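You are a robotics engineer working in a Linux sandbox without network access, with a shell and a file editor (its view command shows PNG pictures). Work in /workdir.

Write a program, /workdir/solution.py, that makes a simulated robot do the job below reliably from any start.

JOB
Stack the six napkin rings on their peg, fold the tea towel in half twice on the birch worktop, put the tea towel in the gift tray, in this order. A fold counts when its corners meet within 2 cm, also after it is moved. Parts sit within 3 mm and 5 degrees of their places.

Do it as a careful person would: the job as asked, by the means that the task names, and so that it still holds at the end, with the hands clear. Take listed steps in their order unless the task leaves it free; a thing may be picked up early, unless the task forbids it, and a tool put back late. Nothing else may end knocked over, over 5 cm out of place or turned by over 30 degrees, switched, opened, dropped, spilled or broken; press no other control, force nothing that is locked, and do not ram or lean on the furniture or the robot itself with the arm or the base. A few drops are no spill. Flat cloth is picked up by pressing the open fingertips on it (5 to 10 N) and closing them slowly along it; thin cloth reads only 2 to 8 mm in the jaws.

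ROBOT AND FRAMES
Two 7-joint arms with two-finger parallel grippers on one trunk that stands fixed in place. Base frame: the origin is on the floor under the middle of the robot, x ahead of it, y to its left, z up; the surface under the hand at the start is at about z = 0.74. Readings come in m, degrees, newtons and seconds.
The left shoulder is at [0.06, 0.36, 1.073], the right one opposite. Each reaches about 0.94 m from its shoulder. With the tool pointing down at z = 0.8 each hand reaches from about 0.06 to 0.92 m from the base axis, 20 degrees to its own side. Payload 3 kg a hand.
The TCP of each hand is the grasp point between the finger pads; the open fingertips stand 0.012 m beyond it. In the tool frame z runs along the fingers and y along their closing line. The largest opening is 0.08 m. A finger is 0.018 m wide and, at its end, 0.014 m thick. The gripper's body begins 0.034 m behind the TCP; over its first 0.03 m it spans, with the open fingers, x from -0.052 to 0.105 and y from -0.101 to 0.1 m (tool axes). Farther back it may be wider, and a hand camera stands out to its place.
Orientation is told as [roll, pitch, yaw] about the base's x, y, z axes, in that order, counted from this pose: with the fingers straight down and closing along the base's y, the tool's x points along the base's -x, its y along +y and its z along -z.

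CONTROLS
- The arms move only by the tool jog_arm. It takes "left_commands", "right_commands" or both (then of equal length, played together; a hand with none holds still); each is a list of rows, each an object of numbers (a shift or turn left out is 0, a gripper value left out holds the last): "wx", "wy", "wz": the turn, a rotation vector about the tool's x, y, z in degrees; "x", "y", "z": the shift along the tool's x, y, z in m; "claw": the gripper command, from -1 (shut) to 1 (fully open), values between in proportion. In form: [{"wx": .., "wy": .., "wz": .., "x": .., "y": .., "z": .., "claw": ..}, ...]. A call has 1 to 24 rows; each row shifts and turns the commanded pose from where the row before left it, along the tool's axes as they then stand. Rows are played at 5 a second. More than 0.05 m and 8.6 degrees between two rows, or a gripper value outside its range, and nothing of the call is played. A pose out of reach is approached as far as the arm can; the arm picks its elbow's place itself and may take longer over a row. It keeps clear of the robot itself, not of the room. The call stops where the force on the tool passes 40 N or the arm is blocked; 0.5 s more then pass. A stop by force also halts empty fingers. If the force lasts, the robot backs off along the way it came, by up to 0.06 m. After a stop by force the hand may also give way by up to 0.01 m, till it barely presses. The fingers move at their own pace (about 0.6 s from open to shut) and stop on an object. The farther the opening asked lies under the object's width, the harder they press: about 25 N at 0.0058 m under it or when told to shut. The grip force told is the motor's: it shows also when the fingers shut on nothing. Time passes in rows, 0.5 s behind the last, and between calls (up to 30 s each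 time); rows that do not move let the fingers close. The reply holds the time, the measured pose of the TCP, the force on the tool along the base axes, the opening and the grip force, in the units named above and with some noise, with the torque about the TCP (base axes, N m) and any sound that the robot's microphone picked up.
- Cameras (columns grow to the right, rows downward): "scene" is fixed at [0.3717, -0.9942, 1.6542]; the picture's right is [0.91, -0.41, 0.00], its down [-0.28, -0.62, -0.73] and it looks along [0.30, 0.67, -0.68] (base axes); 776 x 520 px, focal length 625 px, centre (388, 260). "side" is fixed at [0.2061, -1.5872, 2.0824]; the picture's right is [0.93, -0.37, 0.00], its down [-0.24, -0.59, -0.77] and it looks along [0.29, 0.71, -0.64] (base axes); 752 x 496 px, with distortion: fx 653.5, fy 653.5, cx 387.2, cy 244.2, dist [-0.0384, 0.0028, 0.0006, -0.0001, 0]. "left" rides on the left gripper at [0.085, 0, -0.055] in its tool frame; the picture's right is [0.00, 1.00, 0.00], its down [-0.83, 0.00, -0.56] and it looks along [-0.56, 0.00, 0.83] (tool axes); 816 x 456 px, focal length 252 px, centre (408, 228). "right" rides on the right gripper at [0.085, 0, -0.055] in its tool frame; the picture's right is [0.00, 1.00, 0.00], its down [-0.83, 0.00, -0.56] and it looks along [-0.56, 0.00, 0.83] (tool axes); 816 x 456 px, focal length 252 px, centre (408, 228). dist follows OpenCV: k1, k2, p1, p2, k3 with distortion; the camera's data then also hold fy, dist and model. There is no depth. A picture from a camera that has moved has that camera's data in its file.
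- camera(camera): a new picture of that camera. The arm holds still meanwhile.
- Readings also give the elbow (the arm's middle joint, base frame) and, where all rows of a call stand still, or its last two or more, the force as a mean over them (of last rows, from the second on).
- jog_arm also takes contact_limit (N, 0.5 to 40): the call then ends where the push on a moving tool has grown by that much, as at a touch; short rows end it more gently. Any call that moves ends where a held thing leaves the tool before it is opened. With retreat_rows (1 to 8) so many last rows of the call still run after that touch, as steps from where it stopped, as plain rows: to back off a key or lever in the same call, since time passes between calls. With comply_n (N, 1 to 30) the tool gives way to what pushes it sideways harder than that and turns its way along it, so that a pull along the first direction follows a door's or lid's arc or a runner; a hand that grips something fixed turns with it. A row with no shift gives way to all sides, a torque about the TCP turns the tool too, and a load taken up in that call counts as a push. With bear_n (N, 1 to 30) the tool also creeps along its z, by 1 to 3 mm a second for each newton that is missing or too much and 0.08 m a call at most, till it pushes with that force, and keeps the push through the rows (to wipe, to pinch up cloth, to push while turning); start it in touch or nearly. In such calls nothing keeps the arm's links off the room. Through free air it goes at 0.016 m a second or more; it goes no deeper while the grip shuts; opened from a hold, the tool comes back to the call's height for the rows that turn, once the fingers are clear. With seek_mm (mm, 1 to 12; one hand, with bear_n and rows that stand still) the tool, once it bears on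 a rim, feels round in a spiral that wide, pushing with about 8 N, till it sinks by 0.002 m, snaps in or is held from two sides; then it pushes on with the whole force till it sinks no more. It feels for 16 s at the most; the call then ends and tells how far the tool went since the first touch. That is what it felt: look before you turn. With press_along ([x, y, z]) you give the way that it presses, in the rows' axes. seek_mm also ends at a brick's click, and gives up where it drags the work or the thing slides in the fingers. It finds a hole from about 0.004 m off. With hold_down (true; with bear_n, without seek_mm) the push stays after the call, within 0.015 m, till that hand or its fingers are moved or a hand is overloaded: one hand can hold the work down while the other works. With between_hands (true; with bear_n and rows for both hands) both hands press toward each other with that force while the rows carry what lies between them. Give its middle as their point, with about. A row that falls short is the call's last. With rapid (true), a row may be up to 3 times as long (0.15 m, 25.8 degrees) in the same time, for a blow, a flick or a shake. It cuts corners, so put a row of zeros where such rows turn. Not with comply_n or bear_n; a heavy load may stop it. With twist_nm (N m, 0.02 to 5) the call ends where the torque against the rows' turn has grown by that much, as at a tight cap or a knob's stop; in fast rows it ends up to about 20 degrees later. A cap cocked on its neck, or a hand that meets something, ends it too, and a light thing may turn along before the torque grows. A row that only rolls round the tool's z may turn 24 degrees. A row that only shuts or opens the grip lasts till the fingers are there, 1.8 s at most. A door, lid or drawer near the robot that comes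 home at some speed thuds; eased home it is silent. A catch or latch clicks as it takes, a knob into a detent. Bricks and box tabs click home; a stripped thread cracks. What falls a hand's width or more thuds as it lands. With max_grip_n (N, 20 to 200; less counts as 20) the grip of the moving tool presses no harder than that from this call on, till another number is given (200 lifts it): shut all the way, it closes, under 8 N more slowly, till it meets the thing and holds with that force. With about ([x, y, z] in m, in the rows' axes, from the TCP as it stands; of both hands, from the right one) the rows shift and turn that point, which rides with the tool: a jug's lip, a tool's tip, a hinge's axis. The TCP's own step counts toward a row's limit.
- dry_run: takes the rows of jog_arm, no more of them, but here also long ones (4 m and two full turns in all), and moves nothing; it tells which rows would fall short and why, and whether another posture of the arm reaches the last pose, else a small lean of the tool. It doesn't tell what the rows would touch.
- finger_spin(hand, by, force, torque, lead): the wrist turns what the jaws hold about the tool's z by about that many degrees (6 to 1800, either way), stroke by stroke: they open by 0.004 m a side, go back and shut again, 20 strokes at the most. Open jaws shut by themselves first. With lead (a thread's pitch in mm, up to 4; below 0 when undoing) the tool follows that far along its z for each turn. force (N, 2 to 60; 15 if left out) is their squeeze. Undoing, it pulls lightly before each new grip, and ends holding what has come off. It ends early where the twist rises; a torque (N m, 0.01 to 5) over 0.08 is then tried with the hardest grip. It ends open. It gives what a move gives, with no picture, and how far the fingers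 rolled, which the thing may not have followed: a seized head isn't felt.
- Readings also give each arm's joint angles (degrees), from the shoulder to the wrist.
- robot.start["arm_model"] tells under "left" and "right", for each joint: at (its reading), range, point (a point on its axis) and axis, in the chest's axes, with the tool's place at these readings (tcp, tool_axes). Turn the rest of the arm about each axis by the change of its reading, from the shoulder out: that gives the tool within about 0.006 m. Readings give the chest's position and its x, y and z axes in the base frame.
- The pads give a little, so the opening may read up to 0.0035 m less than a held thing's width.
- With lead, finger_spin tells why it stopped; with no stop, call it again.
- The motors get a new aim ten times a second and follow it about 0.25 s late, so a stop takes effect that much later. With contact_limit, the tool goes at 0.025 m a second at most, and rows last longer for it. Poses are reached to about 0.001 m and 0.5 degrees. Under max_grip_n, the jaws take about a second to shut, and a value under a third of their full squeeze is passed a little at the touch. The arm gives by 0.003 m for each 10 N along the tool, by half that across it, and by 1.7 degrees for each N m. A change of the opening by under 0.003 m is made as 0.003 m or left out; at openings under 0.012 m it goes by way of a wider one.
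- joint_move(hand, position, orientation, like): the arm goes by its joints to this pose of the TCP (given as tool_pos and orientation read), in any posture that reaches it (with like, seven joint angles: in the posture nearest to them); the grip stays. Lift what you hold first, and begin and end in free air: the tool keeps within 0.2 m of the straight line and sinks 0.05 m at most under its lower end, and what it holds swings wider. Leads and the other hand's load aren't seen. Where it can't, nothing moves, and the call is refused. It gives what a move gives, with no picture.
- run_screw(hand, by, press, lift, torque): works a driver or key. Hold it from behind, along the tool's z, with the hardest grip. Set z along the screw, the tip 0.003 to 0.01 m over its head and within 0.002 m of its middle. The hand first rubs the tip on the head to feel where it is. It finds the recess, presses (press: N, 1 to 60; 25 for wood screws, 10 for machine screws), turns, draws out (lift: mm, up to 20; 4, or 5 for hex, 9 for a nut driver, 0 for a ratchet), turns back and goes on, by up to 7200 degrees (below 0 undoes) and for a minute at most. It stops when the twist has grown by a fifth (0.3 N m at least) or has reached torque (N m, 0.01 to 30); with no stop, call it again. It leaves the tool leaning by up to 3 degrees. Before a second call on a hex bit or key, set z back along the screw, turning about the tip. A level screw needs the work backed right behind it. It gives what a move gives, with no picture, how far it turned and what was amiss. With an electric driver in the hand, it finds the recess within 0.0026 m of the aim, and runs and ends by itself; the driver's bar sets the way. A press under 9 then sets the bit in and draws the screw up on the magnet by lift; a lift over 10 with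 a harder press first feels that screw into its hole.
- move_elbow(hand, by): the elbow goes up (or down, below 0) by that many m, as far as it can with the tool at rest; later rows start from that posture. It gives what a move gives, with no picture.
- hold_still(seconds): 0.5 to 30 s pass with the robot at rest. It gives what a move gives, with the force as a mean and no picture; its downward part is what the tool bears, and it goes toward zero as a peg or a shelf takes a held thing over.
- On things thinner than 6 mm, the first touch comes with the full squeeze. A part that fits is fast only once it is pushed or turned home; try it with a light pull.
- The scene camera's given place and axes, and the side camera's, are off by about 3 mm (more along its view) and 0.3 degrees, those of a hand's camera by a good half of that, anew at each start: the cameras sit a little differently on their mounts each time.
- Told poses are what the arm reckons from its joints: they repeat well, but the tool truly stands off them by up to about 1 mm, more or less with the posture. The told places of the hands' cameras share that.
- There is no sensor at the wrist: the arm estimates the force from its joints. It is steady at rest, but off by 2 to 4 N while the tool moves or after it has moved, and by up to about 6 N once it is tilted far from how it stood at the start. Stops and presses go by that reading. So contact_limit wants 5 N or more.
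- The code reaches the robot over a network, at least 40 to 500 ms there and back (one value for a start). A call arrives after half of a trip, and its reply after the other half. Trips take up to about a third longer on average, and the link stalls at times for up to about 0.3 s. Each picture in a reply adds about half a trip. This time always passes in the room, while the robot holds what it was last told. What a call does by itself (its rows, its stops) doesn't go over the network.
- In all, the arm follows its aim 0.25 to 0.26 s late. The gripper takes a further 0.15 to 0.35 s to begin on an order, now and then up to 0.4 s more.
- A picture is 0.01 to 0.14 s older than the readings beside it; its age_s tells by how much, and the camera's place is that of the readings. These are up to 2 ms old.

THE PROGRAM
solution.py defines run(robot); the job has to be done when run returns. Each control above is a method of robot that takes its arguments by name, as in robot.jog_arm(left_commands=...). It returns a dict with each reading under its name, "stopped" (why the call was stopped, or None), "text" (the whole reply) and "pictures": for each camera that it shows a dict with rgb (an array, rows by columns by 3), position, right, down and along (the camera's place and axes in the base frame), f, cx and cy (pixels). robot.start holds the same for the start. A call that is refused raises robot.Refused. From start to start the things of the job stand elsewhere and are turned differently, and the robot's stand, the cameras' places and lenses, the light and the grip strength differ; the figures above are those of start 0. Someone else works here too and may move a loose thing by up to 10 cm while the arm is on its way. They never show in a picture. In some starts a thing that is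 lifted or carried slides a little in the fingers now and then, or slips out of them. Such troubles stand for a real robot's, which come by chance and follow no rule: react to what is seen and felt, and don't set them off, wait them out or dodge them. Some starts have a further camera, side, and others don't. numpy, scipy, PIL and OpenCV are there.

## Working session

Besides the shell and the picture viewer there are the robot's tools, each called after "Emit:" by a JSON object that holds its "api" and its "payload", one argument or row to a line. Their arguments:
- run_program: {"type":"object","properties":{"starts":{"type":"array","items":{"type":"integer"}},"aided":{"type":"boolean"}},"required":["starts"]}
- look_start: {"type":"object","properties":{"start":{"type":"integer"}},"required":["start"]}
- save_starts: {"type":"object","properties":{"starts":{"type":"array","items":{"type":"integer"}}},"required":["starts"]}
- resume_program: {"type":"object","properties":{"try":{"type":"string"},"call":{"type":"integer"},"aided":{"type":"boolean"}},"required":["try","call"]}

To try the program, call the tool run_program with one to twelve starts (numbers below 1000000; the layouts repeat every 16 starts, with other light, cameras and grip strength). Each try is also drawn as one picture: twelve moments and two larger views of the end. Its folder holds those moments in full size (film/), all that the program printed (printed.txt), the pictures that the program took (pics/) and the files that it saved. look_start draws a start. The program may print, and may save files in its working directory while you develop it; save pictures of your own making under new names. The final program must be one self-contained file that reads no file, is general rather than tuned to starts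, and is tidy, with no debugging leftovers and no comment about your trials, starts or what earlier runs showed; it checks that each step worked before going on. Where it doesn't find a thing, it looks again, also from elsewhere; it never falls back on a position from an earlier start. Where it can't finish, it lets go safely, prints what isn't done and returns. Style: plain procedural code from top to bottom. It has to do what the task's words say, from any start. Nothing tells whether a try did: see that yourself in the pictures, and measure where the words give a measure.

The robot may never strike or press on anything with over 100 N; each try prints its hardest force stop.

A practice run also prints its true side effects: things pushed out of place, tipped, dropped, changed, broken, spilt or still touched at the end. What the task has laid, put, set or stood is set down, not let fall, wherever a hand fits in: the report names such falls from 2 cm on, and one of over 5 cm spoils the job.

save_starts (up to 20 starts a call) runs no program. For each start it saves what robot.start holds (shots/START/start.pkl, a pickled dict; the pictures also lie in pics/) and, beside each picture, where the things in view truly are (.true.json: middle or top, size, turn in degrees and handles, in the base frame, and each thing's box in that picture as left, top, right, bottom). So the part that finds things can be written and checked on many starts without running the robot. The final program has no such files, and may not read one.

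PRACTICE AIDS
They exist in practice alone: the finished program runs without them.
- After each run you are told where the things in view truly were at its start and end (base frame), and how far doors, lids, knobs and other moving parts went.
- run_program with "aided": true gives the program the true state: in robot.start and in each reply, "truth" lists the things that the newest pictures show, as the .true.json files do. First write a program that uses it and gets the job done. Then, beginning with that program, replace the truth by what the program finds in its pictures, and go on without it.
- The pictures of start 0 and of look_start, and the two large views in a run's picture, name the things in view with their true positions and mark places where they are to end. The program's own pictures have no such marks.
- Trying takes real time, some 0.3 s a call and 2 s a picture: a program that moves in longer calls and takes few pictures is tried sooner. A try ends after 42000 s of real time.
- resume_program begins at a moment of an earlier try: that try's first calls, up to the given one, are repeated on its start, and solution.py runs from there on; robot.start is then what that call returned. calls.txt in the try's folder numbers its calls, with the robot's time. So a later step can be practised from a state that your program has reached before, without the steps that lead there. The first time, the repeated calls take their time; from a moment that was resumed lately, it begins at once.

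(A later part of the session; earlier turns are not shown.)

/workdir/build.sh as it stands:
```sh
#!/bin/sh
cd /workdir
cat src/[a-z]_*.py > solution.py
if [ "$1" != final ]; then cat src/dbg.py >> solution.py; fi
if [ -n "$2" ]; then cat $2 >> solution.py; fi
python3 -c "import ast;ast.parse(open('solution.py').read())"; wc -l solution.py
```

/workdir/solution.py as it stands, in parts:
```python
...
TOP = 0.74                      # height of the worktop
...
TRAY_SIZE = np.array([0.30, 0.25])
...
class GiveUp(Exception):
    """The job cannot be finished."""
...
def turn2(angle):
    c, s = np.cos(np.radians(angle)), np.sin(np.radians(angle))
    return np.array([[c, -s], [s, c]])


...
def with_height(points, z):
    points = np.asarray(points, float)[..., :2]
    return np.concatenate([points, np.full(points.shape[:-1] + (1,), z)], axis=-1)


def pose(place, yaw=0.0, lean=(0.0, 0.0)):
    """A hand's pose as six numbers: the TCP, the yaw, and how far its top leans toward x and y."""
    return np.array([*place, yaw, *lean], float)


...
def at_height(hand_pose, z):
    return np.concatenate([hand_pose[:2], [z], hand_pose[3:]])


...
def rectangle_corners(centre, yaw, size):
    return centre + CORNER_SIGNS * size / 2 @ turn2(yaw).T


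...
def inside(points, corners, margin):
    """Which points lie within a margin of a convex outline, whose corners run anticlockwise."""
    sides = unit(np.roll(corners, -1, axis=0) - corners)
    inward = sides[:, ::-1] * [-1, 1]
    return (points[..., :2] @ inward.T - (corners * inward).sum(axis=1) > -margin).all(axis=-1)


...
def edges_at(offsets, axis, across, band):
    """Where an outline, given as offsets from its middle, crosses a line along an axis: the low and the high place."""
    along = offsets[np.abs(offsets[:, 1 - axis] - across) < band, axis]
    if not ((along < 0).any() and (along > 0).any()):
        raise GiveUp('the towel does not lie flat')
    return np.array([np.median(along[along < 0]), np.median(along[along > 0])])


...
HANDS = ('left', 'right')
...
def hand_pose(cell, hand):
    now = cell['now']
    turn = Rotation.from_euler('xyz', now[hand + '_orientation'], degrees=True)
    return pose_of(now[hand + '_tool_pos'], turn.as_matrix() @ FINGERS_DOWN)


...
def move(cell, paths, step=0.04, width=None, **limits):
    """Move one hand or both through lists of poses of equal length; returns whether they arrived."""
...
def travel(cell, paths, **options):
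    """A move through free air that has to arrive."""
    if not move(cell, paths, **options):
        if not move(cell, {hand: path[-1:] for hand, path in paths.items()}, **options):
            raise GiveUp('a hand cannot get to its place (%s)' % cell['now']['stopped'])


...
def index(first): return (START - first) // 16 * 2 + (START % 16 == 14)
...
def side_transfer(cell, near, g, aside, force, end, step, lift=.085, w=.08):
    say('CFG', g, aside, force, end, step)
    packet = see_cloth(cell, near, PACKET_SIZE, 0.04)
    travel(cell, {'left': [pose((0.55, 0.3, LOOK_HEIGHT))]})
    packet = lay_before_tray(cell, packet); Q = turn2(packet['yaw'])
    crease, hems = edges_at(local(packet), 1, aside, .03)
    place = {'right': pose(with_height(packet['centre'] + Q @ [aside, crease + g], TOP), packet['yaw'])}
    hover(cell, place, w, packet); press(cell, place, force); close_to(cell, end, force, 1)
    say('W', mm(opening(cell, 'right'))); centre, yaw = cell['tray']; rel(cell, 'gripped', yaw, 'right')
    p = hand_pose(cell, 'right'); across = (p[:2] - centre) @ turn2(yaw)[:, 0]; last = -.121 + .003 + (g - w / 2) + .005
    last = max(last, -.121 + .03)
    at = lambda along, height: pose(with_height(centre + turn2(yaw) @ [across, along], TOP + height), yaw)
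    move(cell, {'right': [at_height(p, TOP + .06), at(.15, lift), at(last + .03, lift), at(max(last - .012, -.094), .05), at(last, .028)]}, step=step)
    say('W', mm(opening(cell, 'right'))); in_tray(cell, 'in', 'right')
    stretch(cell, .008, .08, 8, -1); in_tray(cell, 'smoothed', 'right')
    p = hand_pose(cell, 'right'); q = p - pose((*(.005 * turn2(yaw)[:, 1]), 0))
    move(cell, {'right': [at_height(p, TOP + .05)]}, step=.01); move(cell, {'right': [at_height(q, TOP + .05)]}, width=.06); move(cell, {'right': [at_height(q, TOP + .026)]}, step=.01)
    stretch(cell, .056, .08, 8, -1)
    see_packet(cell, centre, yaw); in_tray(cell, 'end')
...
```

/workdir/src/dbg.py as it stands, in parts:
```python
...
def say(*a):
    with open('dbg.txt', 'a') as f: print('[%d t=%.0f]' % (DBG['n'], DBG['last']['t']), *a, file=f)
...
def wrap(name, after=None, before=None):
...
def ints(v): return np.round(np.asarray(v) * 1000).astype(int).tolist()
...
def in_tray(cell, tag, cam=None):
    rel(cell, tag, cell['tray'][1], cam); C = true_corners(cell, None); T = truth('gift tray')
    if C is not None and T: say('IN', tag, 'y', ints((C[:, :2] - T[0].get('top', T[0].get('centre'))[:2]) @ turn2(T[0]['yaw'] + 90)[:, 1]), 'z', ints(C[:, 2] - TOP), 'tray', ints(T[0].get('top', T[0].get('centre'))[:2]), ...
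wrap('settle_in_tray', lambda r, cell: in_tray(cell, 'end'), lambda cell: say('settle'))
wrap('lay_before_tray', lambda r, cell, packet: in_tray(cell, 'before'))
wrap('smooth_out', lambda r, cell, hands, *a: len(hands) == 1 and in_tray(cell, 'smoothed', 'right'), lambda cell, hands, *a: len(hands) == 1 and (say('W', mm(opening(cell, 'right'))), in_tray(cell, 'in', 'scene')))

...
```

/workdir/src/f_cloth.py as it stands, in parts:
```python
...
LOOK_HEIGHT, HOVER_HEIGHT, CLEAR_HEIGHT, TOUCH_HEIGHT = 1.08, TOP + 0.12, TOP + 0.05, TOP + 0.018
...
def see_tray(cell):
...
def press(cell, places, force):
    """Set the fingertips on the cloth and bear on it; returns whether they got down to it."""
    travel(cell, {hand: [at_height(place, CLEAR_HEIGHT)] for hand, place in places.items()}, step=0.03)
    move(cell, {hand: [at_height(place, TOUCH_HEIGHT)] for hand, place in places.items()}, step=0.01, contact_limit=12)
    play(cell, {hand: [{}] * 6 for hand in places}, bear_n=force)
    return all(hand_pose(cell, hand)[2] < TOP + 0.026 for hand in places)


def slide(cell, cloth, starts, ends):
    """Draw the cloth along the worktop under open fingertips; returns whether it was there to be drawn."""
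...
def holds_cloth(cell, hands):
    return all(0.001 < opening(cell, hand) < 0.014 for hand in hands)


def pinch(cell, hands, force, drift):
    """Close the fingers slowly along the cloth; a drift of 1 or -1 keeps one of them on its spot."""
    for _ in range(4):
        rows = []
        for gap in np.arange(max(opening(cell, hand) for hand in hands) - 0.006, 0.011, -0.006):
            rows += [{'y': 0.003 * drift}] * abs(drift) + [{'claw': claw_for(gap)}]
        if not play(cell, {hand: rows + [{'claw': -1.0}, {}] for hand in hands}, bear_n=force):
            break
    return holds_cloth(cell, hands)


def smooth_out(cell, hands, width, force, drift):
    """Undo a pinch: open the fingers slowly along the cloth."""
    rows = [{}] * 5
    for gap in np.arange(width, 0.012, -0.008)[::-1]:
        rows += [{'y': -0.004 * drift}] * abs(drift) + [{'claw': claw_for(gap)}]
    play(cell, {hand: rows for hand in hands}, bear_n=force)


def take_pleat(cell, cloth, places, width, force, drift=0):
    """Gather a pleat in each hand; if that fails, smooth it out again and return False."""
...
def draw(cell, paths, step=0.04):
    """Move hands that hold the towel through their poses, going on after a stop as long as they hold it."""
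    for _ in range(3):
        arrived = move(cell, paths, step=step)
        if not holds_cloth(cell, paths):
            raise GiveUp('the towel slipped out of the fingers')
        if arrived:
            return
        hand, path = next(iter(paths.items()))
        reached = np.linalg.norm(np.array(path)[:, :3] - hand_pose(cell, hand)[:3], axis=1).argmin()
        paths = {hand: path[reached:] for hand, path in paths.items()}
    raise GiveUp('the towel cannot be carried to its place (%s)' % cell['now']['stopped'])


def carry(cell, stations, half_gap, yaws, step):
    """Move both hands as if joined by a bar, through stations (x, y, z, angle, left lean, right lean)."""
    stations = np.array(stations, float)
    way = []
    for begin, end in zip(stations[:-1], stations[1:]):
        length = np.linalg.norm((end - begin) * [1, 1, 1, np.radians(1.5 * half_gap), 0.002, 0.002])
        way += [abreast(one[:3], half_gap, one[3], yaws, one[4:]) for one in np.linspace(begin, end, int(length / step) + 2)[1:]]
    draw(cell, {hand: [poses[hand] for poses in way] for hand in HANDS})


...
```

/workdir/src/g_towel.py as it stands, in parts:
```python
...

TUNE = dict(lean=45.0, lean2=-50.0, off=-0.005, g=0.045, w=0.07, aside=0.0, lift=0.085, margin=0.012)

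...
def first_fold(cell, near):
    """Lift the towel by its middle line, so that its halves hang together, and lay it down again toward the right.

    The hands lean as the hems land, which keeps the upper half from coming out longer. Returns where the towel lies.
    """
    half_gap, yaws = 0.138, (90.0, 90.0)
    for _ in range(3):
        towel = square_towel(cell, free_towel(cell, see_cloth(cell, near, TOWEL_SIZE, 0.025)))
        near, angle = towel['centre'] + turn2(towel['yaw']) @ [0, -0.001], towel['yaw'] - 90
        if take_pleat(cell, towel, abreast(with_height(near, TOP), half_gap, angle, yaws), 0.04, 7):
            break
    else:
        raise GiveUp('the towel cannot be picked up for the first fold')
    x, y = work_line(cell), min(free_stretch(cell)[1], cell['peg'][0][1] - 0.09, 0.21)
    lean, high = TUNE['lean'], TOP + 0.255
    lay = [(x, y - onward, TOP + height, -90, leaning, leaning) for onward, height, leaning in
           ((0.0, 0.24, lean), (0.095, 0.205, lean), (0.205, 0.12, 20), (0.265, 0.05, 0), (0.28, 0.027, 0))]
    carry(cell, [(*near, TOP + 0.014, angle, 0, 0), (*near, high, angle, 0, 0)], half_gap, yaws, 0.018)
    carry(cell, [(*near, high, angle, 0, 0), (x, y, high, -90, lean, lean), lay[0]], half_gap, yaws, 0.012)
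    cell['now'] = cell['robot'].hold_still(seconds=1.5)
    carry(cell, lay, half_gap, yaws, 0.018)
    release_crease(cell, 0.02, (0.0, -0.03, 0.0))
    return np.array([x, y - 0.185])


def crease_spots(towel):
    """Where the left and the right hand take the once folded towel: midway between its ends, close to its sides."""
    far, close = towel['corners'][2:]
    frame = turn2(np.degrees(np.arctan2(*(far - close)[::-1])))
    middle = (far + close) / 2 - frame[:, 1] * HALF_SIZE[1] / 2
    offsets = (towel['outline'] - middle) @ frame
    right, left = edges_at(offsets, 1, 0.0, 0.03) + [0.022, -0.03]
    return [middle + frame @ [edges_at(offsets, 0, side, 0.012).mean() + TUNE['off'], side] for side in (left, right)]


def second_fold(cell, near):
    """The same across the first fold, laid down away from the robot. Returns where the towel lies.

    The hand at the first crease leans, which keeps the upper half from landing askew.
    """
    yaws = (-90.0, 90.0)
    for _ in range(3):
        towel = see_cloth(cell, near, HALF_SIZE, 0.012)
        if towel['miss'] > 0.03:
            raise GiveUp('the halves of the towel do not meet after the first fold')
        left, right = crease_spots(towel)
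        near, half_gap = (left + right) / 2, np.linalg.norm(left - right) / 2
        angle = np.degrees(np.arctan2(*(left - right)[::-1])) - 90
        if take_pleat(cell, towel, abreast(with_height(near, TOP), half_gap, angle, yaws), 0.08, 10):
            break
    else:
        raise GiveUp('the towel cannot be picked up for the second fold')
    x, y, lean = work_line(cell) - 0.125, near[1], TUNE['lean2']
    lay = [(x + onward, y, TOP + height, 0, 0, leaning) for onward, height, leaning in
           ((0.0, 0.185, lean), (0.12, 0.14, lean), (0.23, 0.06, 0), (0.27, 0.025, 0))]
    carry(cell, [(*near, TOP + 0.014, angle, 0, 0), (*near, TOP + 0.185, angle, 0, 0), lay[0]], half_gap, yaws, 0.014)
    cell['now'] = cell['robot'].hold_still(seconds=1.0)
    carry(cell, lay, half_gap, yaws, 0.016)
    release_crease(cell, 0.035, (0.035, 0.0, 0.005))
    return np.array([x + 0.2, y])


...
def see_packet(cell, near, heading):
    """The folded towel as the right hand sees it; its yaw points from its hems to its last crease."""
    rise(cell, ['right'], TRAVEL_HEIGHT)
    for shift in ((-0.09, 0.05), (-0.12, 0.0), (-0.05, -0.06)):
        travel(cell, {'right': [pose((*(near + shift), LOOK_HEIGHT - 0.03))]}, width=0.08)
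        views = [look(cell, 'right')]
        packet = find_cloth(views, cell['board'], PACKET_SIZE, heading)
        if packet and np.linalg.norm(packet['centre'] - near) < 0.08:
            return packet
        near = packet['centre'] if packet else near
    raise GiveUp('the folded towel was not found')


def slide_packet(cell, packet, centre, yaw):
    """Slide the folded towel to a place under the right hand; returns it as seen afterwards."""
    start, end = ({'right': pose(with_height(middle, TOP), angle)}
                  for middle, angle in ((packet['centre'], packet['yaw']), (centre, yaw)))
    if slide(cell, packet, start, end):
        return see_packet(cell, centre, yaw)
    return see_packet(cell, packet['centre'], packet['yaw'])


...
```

View /workdir/view/a.png

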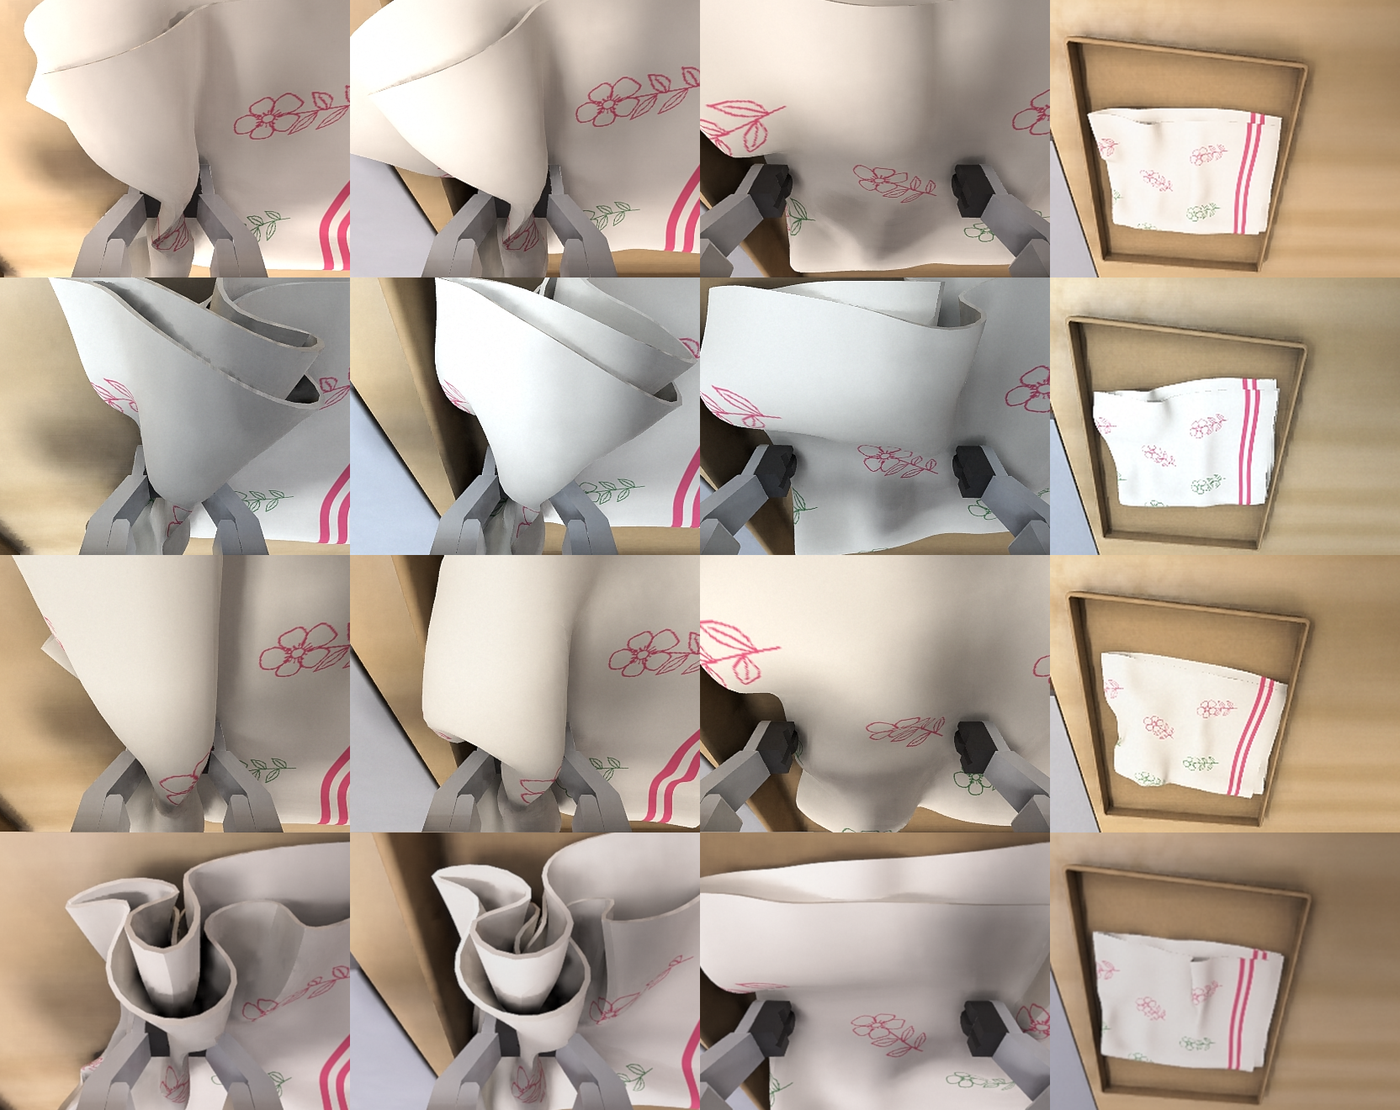

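```bash
cd /workdir; python3 - <<'E'
def sub(f,a,b):
    s=open(f).read(); assert s.count(a)==1,(f,a,s.count(a)); open(f,'w').write(s.replace(a,b))
f='src/f_cloth.py'
sub(f,"- 0.006, 0.011, -0.006):","- 0.006, 0.007 if drift else 0.011, -0.006):")
sub(f,'''    """Move hands that hold the towel through their poses, going on after a stop as long as they hold it."""
    for _ in range(3):
        arrived = move(cell, paths, step=step)
        if not holds_cloth(cell, paths):
            raise GiveUp('the towel slipped out of the fingers')
        if arrived:
            return
''','''    """Move hands that hold the towel through their poses, going on after a stop; returns whether they still hold it."""
    for _ in range(3):
        if move(cell, paths, step=step) or not holds_cloth(cell, paths):
            return holds_cloth(cell, paths)
''')
sub(f,'''    draw(cell, {hand: [poses[hand] for poses in way] for hand in HANDS})
''','''    if not draw(cell, {hand: [poses[hand] for poses in way] for hand in HANDS}):
        raise GiveUp('the towel slipped out of the fingers')
''')
f='src/g_towel.py'
s=open(f).read()
s=s.replace("TUNE = dict(lean=45.0, lean2=-50.0, off=-0.005, g=0.045, w=0.07, aside=0.0, lift=0.085, margin=0.012)","TUNE = dict(g=0.058, force=12, step=0.012, offr=-0.001)")
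s=s.replace("lean, high = TUNE['lean'], TOP + 0.255","lean, high = 45.0, TOP + 0.255").replace("near[1], TUNE['lean2']","near[1], -50.0")
s=s.replace("""    return [middle + frame @ [edges_at(offsets, 0, side, 0.012).mean() + TUNE['off'], side] for side in (left, right)]""",
"""    return [middle + frame @ [edges_at(offsets, 0, side, 0.012).mean() - short, side]
            for side, short in ((left, 0.005), (right, -TUNE['offr']))]""")
s=s.replace("+ [0.022, -0.03]","+ [0.026, -0.03]").replace("((-0.09, 0.05), (-0.12, 0.0), (-0.05, -0.06))","((-0.09, 0.0), (-0.12, 0.05), (-0.05, -0.06))")
a=s.index('def slide_packet')
s=s[:a]+'''def slide_packet(cell, packet, centre, yaw, ahead=0.0):
    """Slide the folded towel to a place, pressing it that far left of its middle; returns it as seen afterwards."""
    start, end = ({'right': pose(with_height(middle + turn2(angle) @ [0, ahead], TOP), angle + 90 * bool(ahead))}
                  for middle, angle in ((packet['centre'], packet['yaw']), (centre, yaw)))
    if slide(cell, packet, start, end):
        return see_packet(cell, centre, yaw)
    return see_packet(cell, packet['centre'], packet['yaw'])


def lift_over_wall(cell, packet):
    """Draw the folded towel into the tray by a pleat along its first crease; returns it as seen afterwards.

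    The finger nearer the hems stays put while the pleat is gathered, and pushes them back as it is smoothed out,
    which keeps the layers from shifting.
    """
    frame = turn2(packet['yaw'])
    crease = edges_at((packet['outline'] - packet['centre']) @ frame, 1, 0.0, 0.03)[0]
    spot = pose(with_height(packet['centre'] + frame @ [0, crease + TUNE['g']], TOP), packet['yaw'])
    if not take_pleat(cell, packet, {'right': spot}, 0.08, TUNE['force'], 1):
        return see_packet(cell, packet['centre'], packet['yaw'])
    centre, yaw = cell['tray']
    across = (spot[:2] - centre) @ turn2(yaw)[:, 0]
    path = [pose(with_height(centre + turn2(yaw) @ [across, along], TOP + height), yaw)
            for along, height in ((0.15, 0.085), (-0.061, 0.085), (-0.091, 0.05))]
    if draw(cell, {'right': [at_height(hand_pose(cell, 'right'), TOP + 0.06), *path]}, step=TUNE['step']):
        press(cell, {'right': path[-1]}, 8)
        smooth_out(cell, ['right'], 0.08, 8, -1)
    return see_packet(cell, hand_pose(cell, 'right')[:2] + [0, 0.055], yaw)


def put_in_tray(cell, packet):
    """Slide the folded towel square before the tray's left wall and take it over, until all of it is seen inside."""
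    travel(cell, {'left': [pose((0.55, 0.3, LOOK_HEIGHT))]})
    for _ in range(8):
        see_tray(cell)
        centre, yaw = cell['tray']
        if inside(packet['outline'], rectangle_corners(centre, yaw, TRAY_SIZE), 0.006).all():
            return
        before = centre + turn2(yaw) @ [0, 0.29]
        beyond_wall = (packet['centre'] - centre) @ turn2(yaw)[:, 1] - TRAY_SIZE[1] / 2
        if beyond_wall < 0:
            packet = slide_packet(cell, packet, centre, yaw, -0.07 * (beyond_wall > -0.09))
        elif np.linalg.norm(packet['centre'] - before) > 0.02 or abs(packet['yaw'] - yaw) > 4:
            packet = slide_packet(cell, packet, before, yaw, 0.07 * (beyond_wall < 0.09))
        else:
            packet = lift_over_wall(cell, packet)
    raise GiveUp('the towel cannot be brought wholly inside the tray')


'''
open(f,'w').write(s)
f='src/dbg.py'
sub(f,"wrap('settle_in_tray', lambda r, cell: in_tray(cell, 'end'), lambda cell: say('settle'))","wrap('put_in_tray', lambda r, cell, packet: in_tray(cell, 'end'))\nwrap('slide_packet', None, lambda cell, packet, centre, yaw, ahead: say('SLIDE', ints(centre - packet['centre']), round(yaw - packet['yaw']), ahead))")
sub(f,"wrap('lay_before_tray', lambda r, cell, packet: in_tray(cell, 'before'))","wrap('lift_over_wall', lambda r, cell, packet: say('OUT', ints(np.abs((r['outline'] - cell['tray'][0]) @ turn2(cell['tray'][1])).max(0))), lambda cell, packet: in_tray(cell, 'before'))")
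sub(f,"in_tray(cell, 'in', 'scene')","in_tray(cell, 'in', 'right')")
E
cat > tools/sum.sh <<'E'
#!/bin/sh
for d in /workdir/runs/$1_*; do printf "%s: " ${d##*_start}; grep -E "${2:-REL (free|gripped|end)|STOP.*(left the|passed|blocked)|\] W |Error|SLIDE|OUT|IN end|SHORT.*right|PRESS}" $d/dbg.txt | sed -E 's/^\[[0-9]+ t=[0-9]+\] +//; s/,//g; s/REL //; s/ top.*//; s/long //; s/side //; s/STOP jog_arm .*hand\):/STOP/; s/ tray \[.*//' | cut -c1-52 | tr '\n' '|'; echo; done
E
chmod +x tools/sum.sh; ./build.sh dbg; grep -n "TUNE" solution.py | head
```

```text
1450 solution.py
1076:TUNE = dict(g=0.058, force=12, step=0.012, offr=-0.001)
1199:            for side, short in ((left, 0.005), (right, -TUNE['offr']))]
1261:    spot = pose(with_height(packet['centre'] + frame @ [0, crease + TUNE['g']], TOP), packet['yaw'])
1262:    if not take_pleat(cell, packet, {'right': spot}, 0.08, TUNE['force'], 1):
1268:    if draw(cell, {'right': [at_height(hand_pose(cell, 'right'), TOP + 0.06), *path]}, step=TUNE['step']):
1445:    t0 = time.time(); say('CFG', TUNE) if not DBG.__setitem__('last', robot.start) else 0
```

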